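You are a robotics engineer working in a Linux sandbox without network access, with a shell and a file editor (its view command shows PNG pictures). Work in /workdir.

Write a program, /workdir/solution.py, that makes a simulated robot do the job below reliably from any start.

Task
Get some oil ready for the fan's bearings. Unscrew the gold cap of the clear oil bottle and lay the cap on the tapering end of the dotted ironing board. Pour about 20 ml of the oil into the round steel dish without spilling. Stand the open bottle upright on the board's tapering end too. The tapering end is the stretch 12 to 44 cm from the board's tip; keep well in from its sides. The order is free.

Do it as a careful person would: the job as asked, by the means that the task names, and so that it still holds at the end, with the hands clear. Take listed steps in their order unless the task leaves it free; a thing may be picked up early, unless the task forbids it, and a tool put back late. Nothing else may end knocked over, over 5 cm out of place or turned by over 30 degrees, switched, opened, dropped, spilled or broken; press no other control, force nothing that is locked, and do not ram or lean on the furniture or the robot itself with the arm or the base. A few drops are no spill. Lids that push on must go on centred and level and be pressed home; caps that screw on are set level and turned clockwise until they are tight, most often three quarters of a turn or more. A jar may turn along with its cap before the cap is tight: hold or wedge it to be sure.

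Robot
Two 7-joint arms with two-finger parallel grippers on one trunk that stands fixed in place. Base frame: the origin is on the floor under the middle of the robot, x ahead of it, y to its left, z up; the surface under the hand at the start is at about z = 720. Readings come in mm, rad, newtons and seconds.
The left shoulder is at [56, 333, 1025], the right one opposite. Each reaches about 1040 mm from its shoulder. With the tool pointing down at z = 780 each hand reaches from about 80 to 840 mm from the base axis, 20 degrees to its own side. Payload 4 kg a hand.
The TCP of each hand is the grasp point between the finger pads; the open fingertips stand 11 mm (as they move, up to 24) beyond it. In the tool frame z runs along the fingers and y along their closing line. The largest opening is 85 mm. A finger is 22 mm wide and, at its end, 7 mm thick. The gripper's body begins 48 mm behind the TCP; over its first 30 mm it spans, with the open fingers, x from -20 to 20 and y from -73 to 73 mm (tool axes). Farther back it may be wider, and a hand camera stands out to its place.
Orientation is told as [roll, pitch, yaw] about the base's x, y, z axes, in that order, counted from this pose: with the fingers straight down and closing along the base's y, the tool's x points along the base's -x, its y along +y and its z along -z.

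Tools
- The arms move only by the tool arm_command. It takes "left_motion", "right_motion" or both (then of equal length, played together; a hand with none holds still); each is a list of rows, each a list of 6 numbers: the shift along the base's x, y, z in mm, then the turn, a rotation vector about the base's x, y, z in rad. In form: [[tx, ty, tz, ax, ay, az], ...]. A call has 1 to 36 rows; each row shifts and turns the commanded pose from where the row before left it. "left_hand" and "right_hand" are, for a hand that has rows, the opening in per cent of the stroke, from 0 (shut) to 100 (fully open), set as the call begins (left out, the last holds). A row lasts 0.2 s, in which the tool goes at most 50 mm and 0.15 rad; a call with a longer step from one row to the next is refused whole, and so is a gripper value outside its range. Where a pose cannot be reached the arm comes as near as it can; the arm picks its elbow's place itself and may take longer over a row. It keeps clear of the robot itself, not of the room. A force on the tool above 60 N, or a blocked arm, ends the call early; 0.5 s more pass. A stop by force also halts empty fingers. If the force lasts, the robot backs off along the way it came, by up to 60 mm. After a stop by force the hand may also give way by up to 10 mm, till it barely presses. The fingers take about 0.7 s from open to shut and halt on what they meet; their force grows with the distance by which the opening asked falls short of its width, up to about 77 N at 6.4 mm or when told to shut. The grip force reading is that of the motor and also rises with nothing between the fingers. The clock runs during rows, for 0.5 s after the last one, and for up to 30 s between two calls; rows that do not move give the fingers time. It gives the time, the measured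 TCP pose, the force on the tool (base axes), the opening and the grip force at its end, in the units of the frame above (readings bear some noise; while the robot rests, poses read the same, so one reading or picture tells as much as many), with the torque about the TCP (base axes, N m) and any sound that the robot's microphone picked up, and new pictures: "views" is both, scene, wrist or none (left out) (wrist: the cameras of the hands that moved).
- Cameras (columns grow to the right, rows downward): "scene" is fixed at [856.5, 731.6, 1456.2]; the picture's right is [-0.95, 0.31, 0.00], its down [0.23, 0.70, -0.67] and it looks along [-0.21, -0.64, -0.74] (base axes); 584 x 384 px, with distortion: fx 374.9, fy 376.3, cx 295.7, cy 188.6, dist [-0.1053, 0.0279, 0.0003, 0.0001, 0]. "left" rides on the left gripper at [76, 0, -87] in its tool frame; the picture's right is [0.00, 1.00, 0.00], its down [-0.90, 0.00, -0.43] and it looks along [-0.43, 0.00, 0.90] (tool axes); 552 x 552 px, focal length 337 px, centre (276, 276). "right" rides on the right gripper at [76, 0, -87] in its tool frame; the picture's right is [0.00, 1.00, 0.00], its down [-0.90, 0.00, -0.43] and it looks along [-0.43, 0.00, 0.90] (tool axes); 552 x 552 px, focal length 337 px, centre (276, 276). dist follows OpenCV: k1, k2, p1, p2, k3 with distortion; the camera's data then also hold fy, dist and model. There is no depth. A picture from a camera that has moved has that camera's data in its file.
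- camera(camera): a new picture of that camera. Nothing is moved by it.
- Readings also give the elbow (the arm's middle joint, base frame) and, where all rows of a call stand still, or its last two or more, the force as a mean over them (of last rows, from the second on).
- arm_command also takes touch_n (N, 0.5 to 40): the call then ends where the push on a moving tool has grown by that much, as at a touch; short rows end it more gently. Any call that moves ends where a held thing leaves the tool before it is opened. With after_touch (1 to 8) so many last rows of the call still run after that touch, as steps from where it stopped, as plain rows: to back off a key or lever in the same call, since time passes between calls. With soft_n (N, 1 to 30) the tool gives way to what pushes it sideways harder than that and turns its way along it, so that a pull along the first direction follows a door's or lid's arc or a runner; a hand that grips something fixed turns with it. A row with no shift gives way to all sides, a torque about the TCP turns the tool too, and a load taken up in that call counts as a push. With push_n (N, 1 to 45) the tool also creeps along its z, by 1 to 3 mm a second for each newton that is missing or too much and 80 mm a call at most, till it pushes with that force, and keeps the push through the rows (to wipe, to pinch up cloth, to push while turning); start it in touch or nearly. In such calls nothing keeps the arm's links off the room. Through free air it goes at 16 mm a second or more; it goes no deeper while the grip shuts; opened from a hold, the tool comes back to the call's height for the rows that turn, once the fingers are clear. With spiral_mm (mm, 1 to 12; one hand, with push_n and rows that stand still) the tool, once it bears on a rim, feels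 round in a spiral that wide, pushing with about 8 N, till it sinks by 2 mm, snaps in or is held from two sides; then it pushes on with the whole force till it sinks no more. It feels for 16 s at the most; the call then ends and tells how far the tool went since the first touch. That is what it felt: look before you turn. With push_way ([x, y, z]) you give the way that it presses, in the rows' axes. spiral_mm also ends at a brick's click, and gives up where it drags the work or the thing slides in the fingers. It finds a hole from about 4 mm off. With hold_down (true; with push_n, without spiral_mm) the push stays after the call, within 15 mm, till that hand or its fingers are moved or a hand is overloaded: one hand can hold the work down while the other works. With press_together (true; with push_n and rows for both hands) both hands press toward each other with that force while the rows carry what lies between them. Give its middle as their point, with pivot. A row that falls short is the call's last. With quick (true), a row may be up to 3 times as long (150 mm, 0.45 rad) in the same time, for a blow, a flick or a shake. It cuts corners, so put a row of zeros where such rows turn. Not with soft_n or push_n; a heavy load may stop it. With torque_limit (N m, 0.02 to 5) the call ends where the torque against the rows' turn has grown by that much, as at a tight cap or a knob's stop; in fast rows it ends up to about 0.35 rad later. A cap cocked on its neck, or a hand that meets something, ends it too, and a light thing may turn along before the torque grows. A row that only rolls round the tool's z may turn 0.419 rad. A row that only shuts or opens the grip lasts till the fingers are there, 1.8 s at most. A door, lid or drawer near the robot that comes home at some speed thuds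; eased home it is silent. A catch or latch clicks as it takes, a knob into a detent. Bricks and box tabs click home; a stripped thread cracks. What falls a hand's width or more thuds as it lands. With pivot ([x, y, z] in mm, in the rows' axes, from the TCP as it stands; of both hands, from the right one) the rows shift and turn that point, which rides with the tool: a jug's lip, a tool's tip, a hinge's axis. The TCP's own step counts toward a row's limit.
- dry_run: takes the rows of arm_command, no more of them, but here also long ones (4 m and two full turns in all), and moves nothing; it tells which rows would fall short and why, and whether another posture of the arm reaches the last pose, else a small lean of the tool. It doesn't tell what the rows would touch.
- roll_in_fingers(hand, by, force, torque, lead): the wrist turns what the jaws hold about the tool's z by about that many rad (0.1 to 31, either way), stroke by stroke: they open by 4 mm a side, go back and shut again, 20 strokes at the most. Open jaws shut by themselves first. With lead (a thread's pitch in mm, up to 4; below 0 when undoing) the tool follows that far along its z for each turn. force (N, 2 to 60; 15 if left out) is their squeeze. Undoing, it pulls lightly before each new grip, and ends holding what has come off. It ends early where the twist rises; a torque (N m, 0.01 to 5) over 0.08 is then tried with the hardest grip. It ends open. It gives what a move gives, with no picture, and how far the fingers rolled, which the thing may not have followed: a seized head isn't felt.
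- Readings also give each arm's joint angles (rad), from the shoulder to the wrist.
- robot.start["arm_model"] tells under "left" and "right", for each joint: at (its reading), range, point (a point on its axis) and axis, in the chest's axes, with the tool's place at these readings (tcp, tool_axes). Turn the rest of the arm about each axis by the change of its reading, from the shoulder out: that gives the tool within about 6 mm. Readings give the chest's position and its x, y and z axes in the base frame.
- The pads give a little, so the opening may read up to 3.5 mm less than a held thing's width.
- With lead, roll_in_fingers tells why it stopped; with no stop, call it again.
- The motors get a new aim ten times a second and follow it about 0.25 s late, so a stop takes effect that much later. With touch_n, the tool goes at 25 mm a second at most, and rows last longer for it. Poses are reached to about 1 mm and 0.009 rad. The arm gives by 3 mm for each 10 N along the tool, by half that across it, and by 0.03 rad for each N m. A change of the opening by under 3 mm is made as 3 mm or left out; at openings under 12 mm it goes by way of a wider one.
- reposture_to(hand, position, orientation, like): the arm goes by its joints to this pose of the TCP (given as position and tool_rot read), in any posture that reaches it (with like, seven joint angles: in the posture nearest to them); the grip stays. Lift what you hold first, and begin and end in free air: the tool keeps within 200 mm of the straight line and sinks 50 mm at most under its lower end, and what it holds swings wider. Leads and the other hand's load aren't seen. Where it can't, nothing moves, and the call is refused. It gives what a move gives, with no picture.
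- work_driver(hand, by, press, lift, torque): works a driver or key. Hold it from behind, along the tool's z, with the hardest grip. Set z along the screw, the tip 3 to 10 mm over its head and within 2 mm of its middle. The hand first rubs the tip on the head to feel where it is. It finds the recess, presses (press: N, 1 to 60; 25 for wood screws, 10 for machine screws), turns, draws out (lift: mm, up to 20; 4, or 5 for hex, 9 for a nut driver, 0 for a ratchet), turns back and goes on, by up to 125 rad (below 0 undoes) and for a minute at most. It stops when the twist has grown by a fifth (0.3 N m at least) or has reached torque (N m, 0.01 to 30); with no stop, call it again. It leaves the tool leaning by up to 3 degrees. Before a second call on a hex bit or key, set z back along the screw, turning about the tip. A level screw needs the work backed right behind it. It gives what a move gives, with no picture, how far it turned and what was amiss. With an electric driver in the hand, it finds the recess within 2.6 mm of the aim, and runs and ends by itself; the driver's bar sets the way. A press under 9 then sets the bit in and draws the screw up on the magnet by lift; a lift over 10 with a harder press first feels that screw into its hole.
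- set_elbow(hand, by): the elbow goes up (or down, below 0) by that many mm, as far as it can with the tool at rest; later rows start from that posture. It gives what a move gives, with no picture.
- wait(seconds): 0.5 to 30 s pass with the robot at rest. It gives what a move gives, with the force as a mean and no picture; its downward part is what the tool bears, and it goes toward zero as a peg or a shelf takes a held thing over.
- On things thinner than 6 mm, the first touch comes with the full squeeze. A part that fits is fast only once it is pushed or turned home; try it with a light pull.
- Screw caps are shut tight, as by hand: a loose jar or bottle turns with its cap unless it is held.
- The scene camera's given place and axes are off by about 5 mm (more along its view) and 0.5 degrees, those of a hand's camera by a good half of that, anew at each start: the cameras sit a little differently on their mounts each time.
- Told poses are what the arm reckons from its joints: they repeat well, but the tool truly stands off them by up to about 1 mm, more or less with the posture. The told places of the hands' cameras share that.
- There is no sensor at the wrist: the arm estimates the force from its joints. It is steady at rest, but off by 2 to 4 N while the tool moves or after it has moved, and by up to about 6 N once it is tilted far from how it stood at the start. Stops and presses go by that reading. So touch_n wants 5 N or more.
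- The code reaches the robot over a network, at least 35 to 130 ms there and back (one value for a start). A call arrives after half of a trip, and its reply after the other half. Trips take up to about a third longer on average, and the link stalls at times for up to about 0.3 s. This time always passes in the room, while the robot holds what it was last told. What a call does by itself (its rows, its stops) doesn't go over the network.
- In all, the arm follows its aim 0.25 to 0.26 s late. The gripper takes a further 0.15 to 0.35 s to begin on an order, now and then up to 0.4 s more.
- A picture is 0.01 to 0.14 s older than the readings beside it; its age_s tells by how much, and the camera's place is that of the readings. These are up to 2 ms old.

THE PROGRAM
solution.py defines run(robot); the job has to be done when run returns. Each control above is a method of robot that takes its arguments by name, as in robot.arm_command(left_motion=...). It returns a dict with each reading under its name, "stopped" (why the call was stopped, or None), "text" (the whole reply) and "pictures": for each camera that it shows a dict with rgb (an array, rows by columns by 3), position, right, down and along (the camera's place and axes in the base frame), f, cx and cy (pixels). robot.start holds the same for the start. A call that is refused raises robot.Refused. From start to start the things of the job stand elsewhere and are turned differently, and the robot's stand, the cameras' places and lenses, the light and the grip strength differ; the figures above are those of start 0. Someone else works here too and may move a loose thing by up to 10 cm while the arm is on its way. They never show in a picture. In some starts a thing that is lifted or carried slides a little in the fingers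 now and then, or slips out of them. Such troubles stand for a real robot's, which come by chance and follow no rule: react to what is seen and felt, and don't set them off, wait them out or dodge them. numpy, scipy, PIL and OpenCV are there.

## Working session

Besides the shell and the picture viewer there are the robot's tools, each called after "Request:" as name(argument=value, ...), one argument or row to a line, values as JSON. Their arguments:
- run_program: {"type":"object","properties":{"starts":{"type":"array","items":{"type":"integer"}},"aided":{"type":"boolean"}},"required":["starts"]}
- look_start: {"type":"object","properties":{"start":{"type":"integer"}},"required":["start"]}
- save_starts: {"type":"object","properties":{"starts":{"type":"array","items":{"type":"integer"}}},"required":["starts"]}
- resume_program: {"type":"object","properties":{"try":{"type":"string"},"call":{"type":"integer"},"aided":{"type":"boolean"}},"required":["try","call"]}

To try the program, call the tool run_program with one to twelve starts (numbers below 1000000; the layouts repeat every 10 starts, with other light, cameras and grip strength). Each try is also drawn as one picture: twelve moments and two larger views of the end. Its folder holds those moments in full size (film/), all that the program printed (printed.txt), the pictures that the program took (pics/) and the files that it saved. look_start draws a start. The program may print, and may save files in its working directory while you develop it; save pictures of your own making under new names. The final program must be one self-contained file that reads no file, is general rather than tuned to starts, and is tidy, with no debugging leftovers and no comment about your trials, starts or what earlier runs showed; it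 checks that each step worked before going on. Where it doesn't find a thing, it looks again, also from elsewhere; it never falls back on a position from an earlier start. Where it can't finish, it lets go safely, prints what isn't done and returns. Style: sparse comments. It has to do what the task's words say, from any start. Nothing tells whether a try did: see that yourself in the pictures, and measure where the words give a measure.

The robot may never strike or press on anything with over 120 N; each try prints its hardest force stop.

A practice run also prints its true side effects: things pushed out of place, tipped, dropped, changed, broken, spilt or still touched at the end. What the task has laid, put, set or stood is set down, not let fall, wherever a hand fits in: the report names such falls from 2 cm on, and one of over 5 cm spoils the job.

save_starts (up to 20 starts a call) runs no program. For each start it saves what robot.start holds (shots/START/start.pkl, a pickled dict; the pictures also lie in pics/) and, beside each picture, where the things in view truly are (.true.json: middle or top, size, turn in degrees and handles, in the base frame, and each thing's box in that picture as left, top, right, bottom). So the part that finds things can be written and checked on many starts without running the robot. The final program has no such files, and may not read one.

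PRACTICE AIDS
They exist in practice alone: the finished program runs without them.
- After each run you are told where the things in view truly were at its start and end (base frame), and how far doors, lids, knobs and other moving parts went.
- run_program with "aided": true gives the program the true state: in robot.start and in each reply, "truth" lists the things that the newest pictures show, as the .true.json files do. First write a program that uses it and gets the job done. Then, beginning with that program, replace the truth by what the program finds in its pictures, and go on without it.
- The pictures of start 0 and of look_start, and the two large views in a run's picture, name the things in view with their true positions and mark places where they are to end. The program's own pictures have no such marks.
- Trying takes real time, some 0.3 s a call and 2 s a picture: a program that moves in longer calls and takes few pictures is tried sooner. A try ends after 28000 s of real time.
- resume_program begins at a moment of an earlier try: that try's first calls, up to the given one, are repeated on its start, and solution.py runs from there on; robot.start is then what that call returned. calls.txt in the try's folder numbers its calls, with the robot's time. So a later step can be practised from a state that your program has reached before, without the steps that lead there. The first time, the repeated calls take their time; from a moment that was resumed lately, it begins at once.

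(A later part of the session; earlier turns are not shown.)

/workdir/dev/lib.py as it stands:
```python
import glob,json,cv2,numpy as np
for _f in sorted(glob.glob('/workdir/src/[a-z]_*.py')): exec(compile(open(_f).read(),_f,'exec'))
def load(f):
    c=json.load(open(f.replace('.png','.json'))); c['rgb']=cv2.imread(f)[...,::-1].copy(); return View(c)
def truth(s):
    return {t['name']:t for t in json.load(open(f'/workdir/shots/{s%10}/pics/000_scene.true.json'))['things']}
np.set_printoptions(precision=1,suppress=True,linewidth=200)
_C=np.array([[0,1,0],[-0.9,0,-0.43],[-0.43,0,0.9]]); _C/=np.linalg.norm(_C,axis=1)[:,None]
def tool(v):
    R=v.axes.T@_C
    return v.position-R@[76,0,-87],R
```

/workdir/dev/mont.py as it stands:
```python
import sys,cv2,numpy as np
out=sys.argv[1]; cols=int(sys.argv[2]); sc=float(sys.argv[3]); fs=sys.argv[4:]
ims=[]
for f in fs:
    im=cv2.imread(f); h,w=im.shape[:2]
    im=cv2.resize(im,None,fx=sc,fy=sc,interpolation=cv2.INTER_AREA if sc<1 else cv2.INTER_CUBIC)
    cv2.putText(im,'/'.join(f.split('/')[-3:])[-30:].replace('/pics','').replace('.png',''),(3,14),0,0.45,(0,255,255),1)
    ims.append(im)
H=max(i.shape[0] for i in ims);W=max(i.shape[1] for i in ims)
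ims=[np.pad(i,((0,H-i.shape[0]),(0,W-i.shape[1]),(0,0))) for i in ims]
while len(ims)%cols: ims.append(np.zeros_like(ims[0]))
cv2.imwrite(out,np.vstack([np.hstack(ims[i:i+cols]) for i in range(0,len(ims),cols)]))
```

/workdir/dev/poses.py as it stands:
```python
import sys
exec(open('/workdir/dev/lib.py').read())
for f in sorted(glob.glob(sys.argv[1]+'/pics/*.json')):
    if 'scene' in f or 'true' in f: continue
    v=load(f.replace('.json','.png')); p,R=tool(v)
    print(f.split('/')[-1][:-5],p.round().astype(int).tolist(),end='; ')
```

View /tmp/m.png

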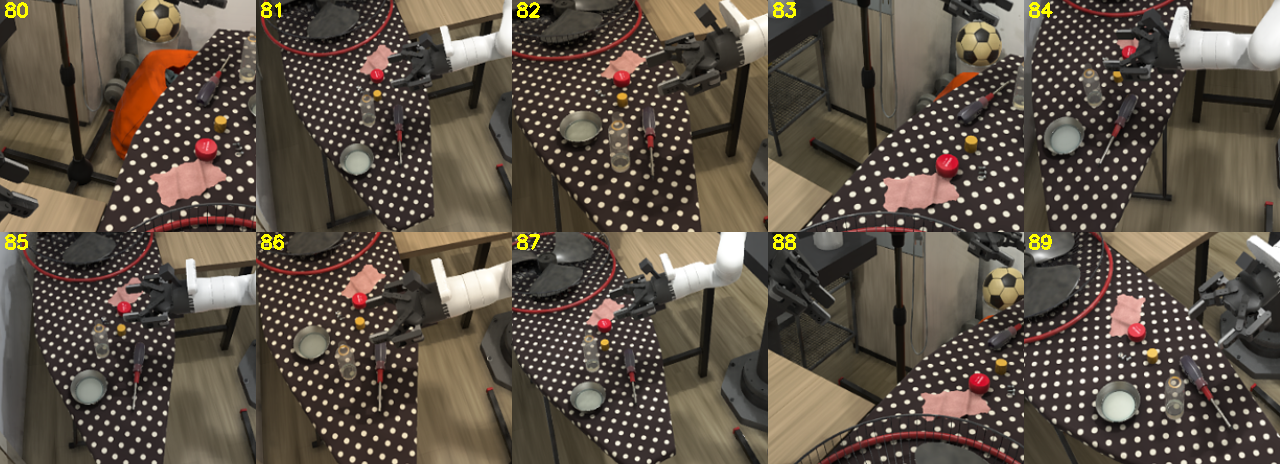

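Request:
run_program(
  starts=[1090,2191,3292,4393,5494,6595,7696,8797,9898,10999],
)

```text
start 1090: the program ran to its end; ended at 256 s after 135 calls; force stops 0; side effects: none; picture: runs/024_start1090/film.png
truly, at the start (base frame, mm): oil bottle middle [932.0, 9.0, 786.0], turned 148.0 degrees; ironing board nose top [845.0, 290.0, 720.0], turned -90.0 degrees; steel parts dish middle [908.0, 239.0, 733.0], turned -128.0 degrees; speed dial middle [313.0, 486.0, 861.0], turned to 0.0 degrees (shut 0.0, open 135.0); tilt neck middle [271.0, 517.0, 996.0], turned to 25.0 degrees (shut 0.0, open 25.0); fan motor middle [303.0, 541.0, 1073.0], turned to -0.0 degrees (shut -42.0, open 42.0); pink rag middle [769.0, 26.0, 722.0], its own corners [[694.0, 15.0, 720.0], [745.0, -42.0, 721.0], [835.0, 40.0, 720.0], [801.0, 91.0, 720.0]], 100% lying open; grease tin lid middle [790.0, 95.0, 737.0], turned -90.0 degrees; fan cord middle [357.0, 542.0, 749.0]; fan column middle [283.0, 525.0, 772.0], slid to -0.0 (shut -100.0, open 150.0); cross-head screwdriver middle [782.0, 321.0, 733.0], turned 76.0 degrees; grease tin middle [790.0, 95.0, 730.0], turned -90.0 degrees; rim ring clip middle [644.0, -416.0, 727.0], turned to 80.0 degrees (shut 0.0, open 80.0); oil bottle cap middle [932.0, 9.0, 844.0], turned 148.0 degrees; small oil cup middle [520.0, -450.0, 734.0], turned -90.0 degrees
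truly, at the end (base frame, mm): oil bottle middle [854.0, 354.0, 786.0], turned 166.0 degrees; ironing board nose top [845.0, 290.0, 720.0], turned -90.0 degrees; steel parts dish middle [908.0, 239.0, 733.0], turned -128.0 degrees; cross-head screwdriver middle [782.0, 321.0, 733.0], turned 76.0 degrees; oil bottle cap middle [811.0, 170.0, 732.0], turned 34.0 degrees; cover screw middle [847.0, 133.0, 723.0], turned -80.0 degrees; cover screw middle [853.0, 122.0, 723.0], turned -73.0 degrees; grease tin lid middle [790.0, 95.0, 737.0], turned -90.0 degrees; grease tin middle [790.0, 95.0, 730.0], turned -90.0 degrees; small oil cup middle [520.0, -450.0, 734.0], turned -90.0 degrees; cover screw middle [856.0, 111.0, 723.0], turned -65.0 degrees; fan propeller middle [889.0, -311.0, 756.0], turned -40.0 degrees; front guard middle [888.0, -295.0, 756.0], turned -90.0 degrees; rim ring middle [885.0, -290.0, 727.0], turned -90.0 degrees; pink rag middle [769.0, 26.0, 722.0], its own corners [[694.0, 15.0, 720.0], [745.0, -42.0, 721.0], [835.0, 40.0, 720.0], [801.0, 91.0, 720.0]], 100% lying open; grease brush middle [484.0, -550.0, 724.0], turned -90.0 degrees
truly, parts that move: speed dial turns from 0 (shut) to 135 (open) degrees: 0 at the start, 0 to 0 on the way, 0 at the end; tilt neck turns from 0 (shut) to 25 (open) degrees: 25 at the start, 25 to 25 on the way, 25 at the end; fan motor turns from -42 (shut) to 42 (open) degrees: -0 at the start, -0 to -0 on the way, -0 at the end; fan column slides from -100 (shut) to 150 (open) mm: -0 at the start, -0 to -0 on the way, -0 at the end; rim ring clip turns from 0 (shut) to 80 (open) degrees: 80 at the start, 80 to 80 on the way, 80 at the end; door bolt slides from 0 (shut) to 34 (open) mm: 0 at the start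, 0 to 0 on the way, 0 at the end
Poured 20.4 ml

start 2191: the program ran to its end; ended at 232 s after 124 calls; force stops 0; side effects: none; picture: runs/024_start2191/film.png
truly, at the start (base frame, mm): oil bottle middle [1001.0, 38.0, 786.0], turned 32.0 degrees; ironing board nose top [845.0, 240.0, 720.0], turned -90.0 degrees; steel parts dish middle [918.0, 313.0, 733.0], turned -96.0 degrees; fan motor middle [303.0, 491.0, 1073.0], turned to -0.0 degrees (shut -42.0, open 42.0); speed dial middle [313.0, 436.0, 861.0], turned to 0.0 degrees (shut 0.0, open 135.0); pink rag middle [769.0, -24.0, 722.0], its own corners [[694.0, -35.0, 720.0], [745.0, -92.0, 721.0], [835.0, -10.0, 720.0], [801.0, 41.0, 720.0]], 100% lying open; grease tin lid middle [790.0, 45.0, 737.0], turned -90.0 degrees; fan cord middle [357.0, 492.0, 749.0]; fan column middle [284.0, 475.0, 772.0], slid to -0.0 (shut -100.0, open 150.0); grease tin middle [790.0, 45.0, 730.0], turned -90.0 degrees; fan plug middle [308.0, 563.0, 761.0], turned -160.0 degrees
truly, at the end (base frame, mm): oil bottle middle [857.0, 195.0, 786.0], turned 38.0 degrees; ironing board nose top [845.0, 240.0, 720.0], turned -90.0 degrees; steel parts dish middle [918.0, 313.0, 733.0], turned -96.0 degrees; cross-head screwdriver middle [782.0, 271.0, 733.0], turned 76.0 degrees; oil bottle cap middle [806.0, 122.0, 732.0], turned -86.0 degrees; grease tin lid middle [790.0, 45.0, 737.0], turned -90.0 degrees; cover screw middle [847.0, 83.0, 723.0], turned -80.0 degrees; grease tin middle [790.0, 45.0, 730.0], turned -90.0 degrees; cover screw middle [853.0, 72.0, 723.0], turned -73.0 degrees; cover screw middle [856.0, 61.0, 723.0], turned -65.0 degrees; pink rag middle [769.0, -24.0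, 722.0], its own corners [[694.0, -35.0, 720.0], [745.0, -92.0, 721.0], [835.0, -10.0, 720.0], [801.0, 41.0, 720.0]], 100% lying open; small oil cup middle [520.0, -500.0, 734.0], turned -90.0 degrees; fan propeller middle [889.0, -361.0, 756.0], turned -40.0 degrees; front guard middle [888.0, -345.0, 756.0], turned -90.0 degrees; rim ring middle [885.0, -340.0, 727.0], turned -90.0 degrees
truly, parts that move: fan motor turns from -42 (shut) to 42 (open) degrees: -0 at the start, -0 to -0 on the way, -0 at the end; speed dial turns from 0 (shut) to 135 (open) degrees: 0 at the start, 0 to 0 on the way, 0 at the end; fan column slides from -100 (shut) to 150 (open) mm: -0 at the start, -0 to -0 on the way, -0 at the end; rim ring clip turns from 0 (shut) to 80 (open) degrees: 80 at the start, 80 to 80 on the way, 80 at the end; door bolt slides from 0 (shut) to 34 (open) mm: 0 at the start, 0 to 0 on the way, 0 at the end
Poured 21.6 ml

start 3292: the program ran to its end; ended at 224 s after 120 calls; force stops 0; side effects: none; picture: runs/024_start3292/film.png
truly, at the start (base frame, mm): oil bottle middle [1003.0, 49.0, 786.0], turned 160.0 degrees; ironing board nose top [845.0, 240.0, 720.0], turned -90.0 degrees; steel parts dish middle [919.0, 191.0, 733.0], turned -22.0 degrees; fan motor middle [303.0, 491.0, 1073.0], turned to -0.0 degrees (shut -42.0, open 42.0); tilt neck middle [271.0, 467.0, 996.0], turned to 25.0 degrees (shut 0.0, open 25.0); motor cover middle [247.0, 449.0, 1106.0], turned -53.0 degrees; speed dial middle [313.0, 436.0, 861.0], turned to 0.0 degrees (shut 0.0, open 135.0); motor shaft middle [225.0, 432.0, 1119.0], turned to -0.0 degrees (shut 0.0, open 360.0); small oil cup middle [520.0, -500.0, 734.0],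 turned -90.0 degrees; rim ring clip middle [644.0, -466.0, 727.0], turned to 80.0 degrees (shut 0.0, open 80.0); fan cord middle [357.0, 492.0, 749.0]; fan column middle [283.0, 475.0, 772.0], slid to -0.0 (shut -100.0, open 150.0); pink rag middle [769.0, -24.0, 722.0], its own corners [[694.0, -35.0, 720.0], [745.0, -92.0, 721.0], [835.0, -10.0, 720.0], [801.0, 41.0, 720.0]], 100% lying open; cross-head screwdriver middle [782.0, 271.0, 733.0], turned 76.0 degrees
truly, at the end (base frame, mm): oil bottle middle [859.0, 306.0, 786.0], turned 175.0 degrees; ironing board nose top [845.0, 240.0, 720.0], turned -90.0 degrees; steel parts dish middle [919.0, 191.0, 733.0], turned -22.0 degrees; cross-head screwdriver middle [782.0, 271.0, 733.0], turned 76.0 degrees; oil bottle cap middle [807.0, 121.0, 732.0], turned 44.0 degrees; cover screw middle [847.0, 83.0, 723.0], turned -80.0 degrees; cover screw middle [853.0, 72.0, 723.0], turned -73.0 degrees; grease tin lid middle [790.0, 45.0, 737.0], turned -90.0 degrees; grease tin middle [790.0, 45.0, 730.0], turned -90.0 degrees; cover screw middle [856.0, 61.0, 723.0], turned -65.0 degrees; fan propeller middle [889.0, -361.0, 756.0], turned -40.0 degrees; pink rag middle [769.0, -24.0, 722.0], its own corners [[694.0, -35.0, 720.0], [745.0, -92.0, 721.0], [835.0, -10.0, 720.0], [801.0, 41.0, 720.0]], 100% lying open; front guard middle [888.0, -345.0, 756.0], turned -90.0 degrees; rim ring middle [885.0, -340.0, 727.0], turned -90.0 degrees
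truly, parts that move: fan motor turns from -42 (shut) to 42 (open) degrees: -0 at the start, -0 to -0 on the way, -0 at the end; tilt neck turns from 0 (shut) to 25 (open) degrees: 25 at the start, 25 to 25 on the way, 25 at the end; speed dial turns from 0 (shut) to 135 (open) degrees: 0 at the start, 0 to 0 on the way, 0 at the end; motor shaft turns from 0 (shut) to 360 (open) degrees: -0 at the start, -0 to -0 on the way, -0 at the end; rim ring clip turns from 0 (shut) to 80 (open) degrees: 80 at the start, 80 to 80 on the way, 80 at the end; fan column slides from -100 (shut) to 150 (open) mm: -0 at the start, -0 to -0 on the way, -0 at the end; door bolt slides from 0 (shut) to 34 (open) mm: 0 at the start, 0 to 0 on the way, 0 at the end
Poured 21.3 ml

start 4393: the program ran to its end; ended at 226 s after 118 calls; force stops 0; side effects: none; picture: runs/024_start4393/film.png
truly, at the start (base frame, mm): oil bottle middle [682.0, 112.0, 786.0], turned 139.0 degrees; ironing board nose top [845.0, 240.0, 720.0], turned -90.0 degrees; steel parts dish middle [932.0, 220.0, 733.0], turned 115.0 degrees; swing knob middle [353.0, 528.0, 1118.0], slid to 0.0 (shut 0.0, open 9.0); fan motor middle [303.0, 491.0, 1073.0], turned to -0.0 degrees (shut -42.0, open 42.0); speed dial middle [313.0, 436.0, 861.0], turned to 0.0 degrees (shut 0.0, open 135.0); motor cover middle [247.0, 449.0, 1106.0], turned -53.0 degrees; motor shaft middle [225.0, 432.0, 1119.0], turned to -0.0 degrees (shut 0.0, open 360.0); fan cord middle [357.0, 492.0, 749.0]; oil bottle cap middle [682.0, 112.0, 844.0], turned 139.0 degrees; fan column middle [284.0, 475.0, 772.0], slid to -0.0 (shut -100.0, open 150.0); fan plug middle [308.0, 563.0, 761.0], turned -160.0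 degrees; cross-head screwdriver middle [782.0, 271.0, 733.0], turned 76.0 degrees
truly, at the end (base frame, mm): oil bottle middle [858.0, 309.0, 786.0], turned 132.0 degrees; ironing board nose top [845.0, 240.0, 720.0], turned -90.0 degrees; steel parts dish middle [932.0, 220.0, 733.0], turned 115.0 degrees; cross-head screwdriver middle [782.0, 271.0, 733.0], turned 76.0 degrees; oil bottle cap middle [806.0, 121.0, 732.0], turned 0.0 degrees; cover screw middle [847.0, 83.0, 723.0], turned -80.0 degrees; cover screw middle [853.0, 72.0, 723.0], turned -73.0 degrees; grease tin lid middle [790.0, 45.0, 737.0], turned -90.0 degrees; grease tin middle [790.0, 45.0, 730.0], turned -90.0 degrees; cover screw middle [856.0, 61.0, 723.0], turned -65.0 degrees; small oil cup middle [520.0, -500.0, 734.0], turned -90.0 degrees; fan propeller middle [889.0, -361.0, 756.0], turned -40.0 degrees; pink rag middle [769.0, -24.0, 722.0], its own corners [[694.0, -35.0, 720.0], [745.0, -92.0, 721.0], [835.0, -10.0, 720.0], [801.0, 41.0, 720.0]], 100% lying open; front guard middle [888.0, -345.0, 756.0], turned -90.0 degrees; rim ring middle [885.0, -340.0, 727.0], turned -90.0 degrees
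truly, parts that move: swing knob slides from 0 (shut) to 9 (open) mm: 0 at the start, 0 to 0 on the way, 0 at the end; fan motor turns from -42 (shut) to 42 (open) degrees: -0 at the start, -0 to -0 on the way, -0 at the end; speed dial turns from 0 (shut) to 135 (open) degrees: 0 at the start, 0 to 0 on the way, 0 at the end; motor shaft turns from 0 (shut) to 360 (open) degrees: -0 at the start, -0 to -0 on the way, -0 at the end; fan column slides from -100 (shut) to 150 (open) mm: -0 at the start, -0 to -0 on the way, -0 at the end; rim ring clip turns from 0 (shut) to 80 (open) degrees: 80 at the start, 80 to 80 on the way, 80 at the end; door bolt slides from 0 (shut) to 34 (open) mm: 0 at the start, 0 to 0 on the way, 0 at the end
Poured 19.5 ml

start 5494: the program ran to its end; ended at 230 s after 120 calls; force stops 0; side effects: none; picture: runs/024_start5494/film.png
truly, at the start (base frame, mm): oil bottle middle [777.0, 168.0, 786.0], turned -129.0 degrees; ironing board nose top [845.0, 290.0, 720.0], turned -90.0 degrees; steel parts dish middle [900.0, 355.0, 733.0], turned 76.0 degrees; fan motor middle [303.0, 541.0, 1073.0], turned to -0.0 degrees (shut -42.0, open 42.0); tilt neck middle [271.0, 517.0, 996.0], turned to 25.0 degrees (shut 0.0, open 25.0); speed dial middle [313.0, 486.0, 861.0], turned to 0.0 degrees (shut 0.0, open 135.0); motor cover middle [247.0, 499.0, 1106.0], turned -53.0 degrees; fan cord middle [357.0, 542.0, 749.0]; fan column middle [283.0, 525.0, 772.0], slid to -0.0 (shut -100.0, open 150.0); fan plug middle [308.0, 613.0, 761.0], turned -160.0 degrees; oil bottle cap middle [777.0, 168.0, 844.0], turned -129.0 degrees; cross-head screwdriver middle [782.0, 321.0, 733.0], turned 76.0 degrees
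truly, at the end (base frame, mm): oil bottle middle [866.0, 240.0, 786.0], turned -123.0 degrees; ironing board nose top [845.0, 290.0, 720.0], turned -90.0 degrees; steel parts dish middle [900.0, 355.0, 733.0], turned 76.0 degrees; cross-head screwdriver middle [782.0, 321.0, 733.0], turned 76.0 degrees; oil bottle cap middle [810.0, 177.0, 732.0], turned 112.0 degrees; grease tin lid middle [790.0, 95.0, 737.0], turned -90.0 degrees; cover screw middle [847.0, 133.0, 723.0], turned -80.0 degrees; cover screw middle [853.0, 122.0, 723.0], turned -73.0 degrees; grease tin middle [790.0, 95.0, 730.0], turned -90.0 degrees; cover screw middle [856.0, 111.0, 723.0], turned -65.0 degrees; pink rag middle [769.0, 26.0, 722.0], its own corners [[694.0, 15.0, 720.0], [745.0, -42.0, 721.0], [835.0, 40.0, 720.0], [801.0, 91.0, 720.0]], 100% lying open; fan propeller middle [889.0, -311.0, 756.0], turned -40.0 degrees; front guard middle [888.0, -295.0, 756.0], turned -90.0 degrees; rim ring middle [885.0, -290.0, 727.0], turned -90.0 degrees; toy lizard middle [1228.0, 226.0, 902.0], turned -76.0 degrees
truly, parts that move: fan motor turns from -42 (shut) to 42 (open) degrees: -0 at the start, -0 to -0 on the way, -0 at the end; tilt neck turns from 0 (shut) to 25 (open) degrees: 25 at the start, 25 to 25 on the way, 25 at the end; speed dial turns from 0 (shut) to 135 (open) degrees: 0 at the start, 0 to 0 on the way, 0 at the end; fan column slides from -100 (shut) to 150 (open) mm: -0 at the start, -0 to -0 on the way, -0 at the end; rim ring clip turns from 0 (shut) to 80 (open) degrees: 80 at the start, 80 to 80 on the way, 80 at the end; door bolt slides from 0 (shut) to 34 (open) mm: 0 at the start, 0 to 0 on the way, 0 at the end
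Poured 20.2 ml

start 6595: the program ran to its end; ended at 248 s after 139 calls; force stops 0; side effects: none; picture: runs/024_start6595/film.png
truly, at the start (base frame, mm): oil bottle middle [1001.0, 44.0, 786.0], turned -96.0 degrees; ironing board nose top [845.0, 240.0, 720.0], turned -90.0 degrees; steel parts dish middle [909.0, 286.0, 733.0], turned -18.0 degrees; speed dial middle [313.0, 436.0, 861.0], turned to 0.0 degrees (shut 0.0, open 135.0); pink rag middle [769.0, -24.0, 722.0], its own corners [[694.0, -35.0, 720.0], [745.0, -92.0, 721.0], [835.0, -10.0, 720.0], [801.0, 41.0, 720.0]], 100% lying open; cross-head screwdriver middle [782.0, 271.0, 733.0], turned 76.0 degrees; fan cord middle [357.0, 492.0, 749.0]; grease tin lid middle [790.0, 45.0, 737.0], turned -90.0 degrees; fan column middle [284.0, 475.0, 772.0], slid to -0.0 (shut -100.0, open 150.0); grease tin middle [790.0, 45.0, 730.0], turned -90.0 degrees; rim ring clip middle [644.0, -466.0, 727.0], turned to 80.0 degrees (shut 0.0, open 80.0)
truly, at the end (base frame, mm): oil bottle middle [869.0, 177.0, 786.0], turned -86.0 degrees; ironing board nose top [845.0, 240.0, 720.0], turned -90.0 degrees; steel parts dish middle [909.0, 286.0, 733.0], turned -18.0 degrees; cross-head screwdriver middle [782.0, 271.0, 733.0], turned 76.0 degrees; oil bottle cap middle [808.0, 123.0, 732.0], turned 153.0 degrees; grease tin lid middle [790.0, 45.0, 737.0], turned -90.0 degrees; cover screw middle [847.0, 83.0, 723.0], turned -80.0 degrees; cover screw middle [853.0, 72.0, 723.0], turned -73.0 degrees; grease tin middle [790.0, 45.0, 730.0], turned -90.0 degrees; cover screw middle [856.0, 61.0, 723.0], turned -65.0 degrees; pink rag middle [769.0, -24.0, 722.0], its own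 corners [[694.0, -35.0, 720.0], [745.0, -92.0, 721.0], [835.0, -10.0, 720.0], [801.0, 41.0, 720.0]], 100% lying open; small oil cup middle [520.0, -500.0, 734.0], turned -90.0 degrees; fan propeller middle [889.0, -361.0, 756.0], turned -40.0 degrees; front guard middle [888.0, -345.0, 756.0], turned -90.0 degrees; rim ring middle [885.0, -340.0, 727.0], turned -90.0 degrees; toy lizard middle [1228.0, 176.0, 902.0], turned -76.0 degrees
truly, parts that move: speed dial turns from 0 (shut) to 135 (open) degrees: 0 at the start, 0 to 0 on the way, 0 at the end; fan column slides from -100 (shut) to 150 (open) mm: -0 at the start, -0 to -0 on the way, -0 at the end; rim ring clip turns from 0 (shut) to 80 (open) degrees: 80 at the start, 80 to 80 on the way, 80 at the end; door bolt slides from 0 (shut) to 34 (open) mm: 0 at the start, 0 to 0 on the way, 0 at the end
Poured 21.8 ml

start 7696: the program ran to its end; ended at 227 s after 120 calls; force stops 0; side effects: none; picture: runs/024_start7696/film.png
truly, at the start (base frame, mm): oil bottle middle [873.0, 1.0, 786.0], turned -17.0 degrees; ironing board nose top [845.0, 240.0, 720.0], turned -90.0 degrees; steel parts dish middle [935.0, 146.0, 733.0], turned 113.0 degrees; speed dial middle [313.0, 436.0, 861.0], turned to 0.0 degrees (shut 0.0, open 135.0); tilt neck middle [271.0, 467.0, 996.0], turned to 25.0 degrees (shut 0.0, open 25.0); fan motor middle [303.0, 491.0, 1073.0], turned to -0.0 degrees (shut -42.0, open 42.0); motor cover middle [247.0, 449.0, 1106.0], turned -53.0 degrees; motor shaft middle [225.0, 432.0, 1119.0], turned to -0.0 degrees (shut 0.0, open 360.0); fan cord middle [357.0, 492.0, 749.0]; fan column middle [284.0, 475.0, 772.0], slid to -0.0 (shut -100.0,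 open 150.0); fan plug middle [308.0, 563.0, 761.0], turned -160.0 degrees; cross-head screwdriver middle [782.0, 271.0, 733.0], turned 76.0 degrees
truly, at the end (base frame, mm): oil bottle middle [854.0, 240.0, 786.0], turned 8.0 degrees; ironing board nose top [845.0, 240.0, 720.0], turned -90.0 degrees; steel parts dish middle [935.0, 146.0, 733.0], turned 113.0 degrees; cross-head screwdriver middle [782.0, 271.0, 733.0], turned 76.0 degrees; oil bottle cap middle [806.0, 121.0, 732.0], turned -125.0 degrees; cover screw middle [847.0, 83.0, 723.0], turned -80.0 degrees; grease tin lid middle [790.0, 45.0, 737.0], turned -90.0 degrees; cover screw middle [853.0, 72.0, 723.0], turned -73.0 degrees; grease tin middle [790.0, 45.0, 730.0], turned -90.0 degrees; cover screw middle [856.0, 61.0, 723.0], turned -65.0 degrees; pink rag middle [769.0, -24.0, 722.0], its own corners [[694.0, -35.0, 720.0], [745.0, -92.0, 721.0], [835.0, -10.0, 720.0], [801.0, 41.0, 720.0]], 100% lying open; fan propeller middle [889.0, -361.0, 756.0], turned -40.0 degrees; front guard middle [888.0, -345.0, 756.0], turned -90.0 degrees; rim ring middle [885.0, -340.0, 727.0], turned -90.0 degrees
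truly, parts that move: speed dial turns from 0 (shut) to 135 (open) degrees: 0 at the start, 0 to 0 on the way, 0 at the end; tilt neck turns from 0 (shut) to 25 (open) degrees: 25 at the start, 25 to 25 on the way, 25 at the end; fan motor turns from -42 (shut) to 42 (open) degrees: -0 at the start, -0 to -0 on the way, -0 at the end; motor shaft turns from 0 (shut) to 360 (open) degrees: -0 at the start, -0 to -0 on the way, -0 at the end; fan column slides from -100 (shut) to 150 (open) mm: -0 at the start, -0 to -0 on the way, -0 at the end; rim ring clip turns from 0 (shut) to 80 (open) degrees: 80 at the start, 80 to 80 on the way, 80 at the end; door bolt slides from 0 (shut) to 34 (open) mm: 0 at the start, 0 to 0 on the way, 0 at the end
Poured 20.7 ml

start 8797: the program ran to its end; ended at 228 s after 120 calls; force stops 0; side effects: none; picture: runs/024_start8797/film.png
truly, at the start (base frame, mm): oil bottle middle [723.0, 127.0, 786.0], turned 50.0 degrees; ironing board nose top [845.0, 240.0, 720.0], turned -90.0 degrees; steel parts dish middle [914.0, 293.0, 733.0], turned 122.0 degrees; fan motor middle [303.0, 491.0, 1073.0], turned to -0.0 degrees (shut -42.0, open 42.0); tilt neck middle [271.0, 467.0, 996.0], turned to 25.0 degrees (shut 0.0, open 25.0); swing knob middle [353.0, 528.0, 1118.0], slid to 0.0 (shut 0.0, open 9.0); speed dial middle [313.0, 436.0, 861.0], turned to 0.0 degrees (shut 0.0, open 135.0); fan column middle [284.0, 475.0, 772.0], slid to -0.0 (shut -100.0, open 150.0); fan cord middle [357.0, 492.0, 749.0]; oil bottle cap middle [723.0, 127.0, 844.0], turned 50.0 degrees; fan plug middle [308.0, 563.0, 761.0], turned -160.0 degrees; pink rag middle [769.0, -24.0, 722.0], its own corners [[694.0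, -35.0, 720.0], [745.0, -92.0, 721.0], [835.0, -10.0, 720.0], [801.0, 41.0, 720.0]], 100% lying open
truly, at the end (base frame, mm): oil bottle middle [861.0, 187.0, 786.0], turned 35.0 degrees; ironing board nose top [845.0, 240.0, 720.0], turned -90.0 degrees; steel parts dish middle [914.0, 293.0, 733.0], turned 122.0 degrees; cross-head screwdriver middle [782.0, 271.0, 733.0], turned 76.0 degrees; oil bottle cap middle [812.0, 128.0, 732.0], turned -91.0 degrees; grease tin lid middle [790.0, 45.0, 737.0], turned -90.0 degrees; cover screw middle [847.0, 83.0, 723.0], turned -80.0 degrees; grease tin middle [790.0, 45.0, 730.0], turned -90.0 degrees; cover screw middle [853.0, 72.0, 723.0], turned -73.0 degrees; cover screw middle [856.0, 61.0, 723.0], turned -65.0 degrees; pink rag middle [769.0, -24.0, 722.0], its own corners [[694.0, -35.0, 720.0], [745.0, -92.0, 721.0], [835.0, -10.0, 720.0], [801.0, 41.0, 720.0]], 100% lying open; rim ring clip middle [644.0, -466.0, 727.0], turned to 80.0 degrees (shut 0.0, open 80.0); small oil cup middle [520.0, -500.0, 734.0], turned -90.0 degrees; fan propeller middle [889.0, -361.0, 756.0], turned -40.0 degrees; front guard middle [888.0, -345.0, 756.0], turned -90.0 degrees; rim ring middle [885.0, -340.0, 727.0], turned -90.0 degrees
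truly, parts that move: fan motor turns from -42 (shut) to 42 (open) degrees: -0 at the start, -0 to -0 on the way, -0 at the end; tilt neck turns from 0 (shut) to 25 (open) degrees: 25 at the start, 25 to 25 on the way, 25 at the end; swing knob slides from 0 (shut) to 9 (open) mm: 0 at the start, 0 to 0 on the way, 0 at the end; speed dial turns from 0 (shut) to 135 (open) degrees: 0 at the start, 0 to 0 on the way, 0 at the end; fan column slides from -100 (shut) to 150 (open) mm: -0 at the start, -0 to -0 on the way, -0 at the end; rim ring clip turns from 0 (shut) to 80 (open) degrees: 80 at the start, 80 to 80 on the way, 80 at the end; door bolt slides from 0 (shut) to 34 (open) mm: 0 at the start, 0 to 0 on the way, 0 at the end
Poured 22.0 ml

start 9898: the simulator could not run this start; take another

start 10999: the program ran to its end; ended at 221 s after 120 calls; force stops 0; side effects: none; picture: runs/024_start10999/film.png
truly, at the start (base frame, mm): oil bottle middle [919.0, 6.0, 786.0], turned -13.0 degrees; ironing board nose top [845.0, 240.0, 720.0], turned -90.0 degrees; steel parts dish middle [938.0, 161.0, 733.0], turned -138.0 degrees; fan motor middle [303.0, 491.0, 1073.0], turned to -0.0 degrees (shut -42.0, open 42.0); swing knob middle [353.0, 528.0, 1118.0], slid to 0.0 (shut 0.0, open 9.0); motor cover middle [247.0, 449.0, 1106.0], turned -53.0 degrees; tilt neck middle [271.0, 467.0, 996.0], turned to 25.0 degrees (shut 0.0, open 25.0); motor shaft middle [225.0, 432.0, 1119.0], turned to -0.0 degrees (shut 0.0, open 360.0); speed dial middle [313.0, 436.0, 861.0], turned to 0.0 degrees (shut 0.0, open 135.0); fan column middle [284.0, 475.0, 772.0], slid to -0.0 (shut -100.0, open 150.0); fan cord middle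 [357.0, 492.0, 749.0]; small oil cup middle [520.0, -500.0, 734.0], turned -90.0 degrees; rim ring clip middle [644.0, -466.0, 727.0], turned to 80.0 degrees (shut 0.0, open 80.0)
truly, at the end (base frame, mm): oil bottle middle [857.0, 253.0, 786.0], turned 8.0 degrees; ironing board nose top [845.0, 240.0, 720.0], turned -90.0 degrees; steel parts dish middle [938.0, 161.0, 733.0], turned -138.0 degrees; cross-head screwdriver middle [782.0, 271.0, 733.0], turned 76.0 degrees; oil bottle cap middle [806.0, 120.0, 732.0], turned -125.0 degrees; cover screw middle [847.0, 83.0, 723.0], turned -80.0 degrees; grease tin lid middle [790.0, 45.0, 737.0], turned -90.0 degrees; cover screw middle [853.0, 72.0, 723.0], turned -73.0 degrees; grease tin middle [790.0, 45.0, 730.0], turned -90.0 degrees; cover screw middle [856.0, 61.0, 723.0], turned -65.0 degrees; pink rag middle [769.0, -24.0, 722.0], its own corners [[694.0, -35.0, 720.0], [745.0, -92.0, 721.0], [835.0, -10.0, 720.0], [801.0, 41.0, 720.0]], 100% lying open; small oil cup middle [520.0, -500.0, 734.0], turned -90.0 degrees; fan propeller middle [889.0, -361.0, 756.0], turned -40.0 degrees; front guard middle [888.0, -345.0, 756.0], turned -90.0 degrees; rim ring middle [885.0, -340.0, 727.0], turned -90.0 degrees
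truly, parts that move: fan motor turns from -42 (shut) to 42 (open) degrees: -0 at the start, -0 to -0 on the way, -0 at the end; swing knob slides from 0 (shut) to 9 (open) mm: 0 at the start, 0 to 0 on the way, 0 at the end; tilt neck turns from 0 (shut) to 25 (open) degrees: 25 at the start, 25 to 25 on the way, 25 at the end; motor shaft turns from 0 (shut) to 360 (open) degrees: -0 at the start, -0 to -0 on the way, -0 at the end; speed dial turns from 0 (shut) to 135 (open) degrees: 0 at the start, 0 to 0 on the way, 0 at the end; fan column slides from -100 (shut) to 150 (open) mm: -0 at the start, -0 to -0 on the way, -0 at the end; rim ring clip turns from 0 (shut) to 80 (open) degrees: 80 at the start, 80 to 80 on the way, 80 at the end; door bolt slides from 0 (shut) to 34 (open) mm: 0 at the start, 0 to 0 on the way, 0 at the end
Poured 18.8 ml
```

```bash
cd /workdir; for s in 024_start1090 024_start6595; do python dev/poses.py runs/$s | tr ';' '\n' | grep left | sed 's/_left//; s/ //g' | tail -n +11 | tr '\n' ' '; echo; done
cmp solution.py dev/final_v3.py && cmp solution.py runs/024_start10999/solution.py && echo same; grep -nE 'truth|dbg|DBG|open\(|pickle|trial' solution.py; grep -n 'print(' solution.py
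```

```text
031[924,11,789] 033[924,11,834] 036[801,-24,835] 038[680,-62,835] 042[679,-63,792] 045[679,-63,792] 049[678,-61,789] 067[678,-61,789] 076[678,-61,789] 078[678,-61,834] 080[709,80,834] 083[740,221,834] 085[771,361,834] 087[806,503,837] 103[850,354,838] 107[851,354,791] 110[850,353,791] 111[850,353,791] 114[850,354,789] 116[850,354,834] 119[900,227,833] 122[902,165,809] 132[901,227,833] 134[859,354,835] 138[862,354,791] 141[862,354,790] 144[848,353,789] 146[848,354,833] 150[848,353,789] 153[848,353,789] 154[848,353,789] 157[789,352,801] 
031[994,47,789] 034[995,47,834] 036[891,-6,835] 038[787,-57,834] 041[690,-115,837] 045[691,-115,793] 048[690,-115,793] 052[688,-112,789] 070[688,-113,789] 079[688,-113,789] 081[688,-113,834] 083[719,30,833] 086[750,171,833] 088[781,314,834] 090[820,458,839] 094[822,458,795] 097[822,458,795] 100[813,455,789] 103[813,455,834] 118[838,317,834] 120[863,180,835] 124[863,180,789] 127[863,180,789] 128[863,180,789] 131[863,180,789] 133[863,180,835] 135[905,278,834] 139[909,215,809] 149[903,276,833] 151[863,180,834] 154[864,179,789] 157[863,180,789] 158[863,180,789] 162[805,191,801] 
same
542:            print("Not done:", ", ".join(name for name in done if not done[name]))
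548:            print("Trouble:", trouble)
1093:                print(f"Poured {poured:.1f} ml")
```

```bash
cd /workdir/runs; python ../dev/mont.py /tmp/m.png 5 0.46 023_start86/pics/{031,043}_left.png 023_start89/pics/{077,079}_left.png 024_start1090/pics/{031,042,134}_left.png 024_start6595/pics/{034,038,090}_left.png
```

```text
(no output)
```

View /tmp/m.png

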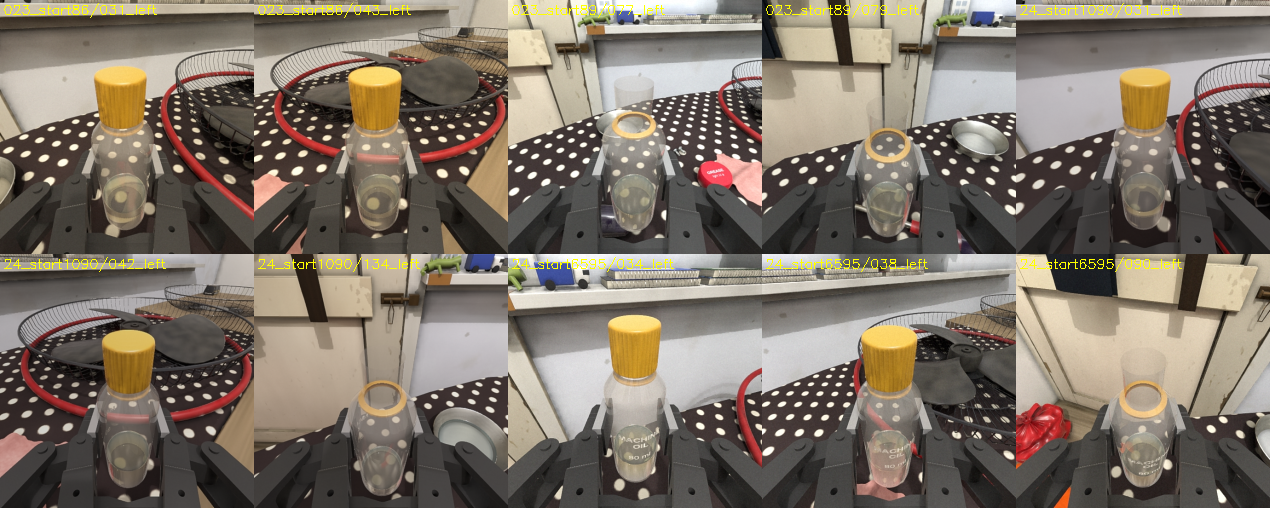

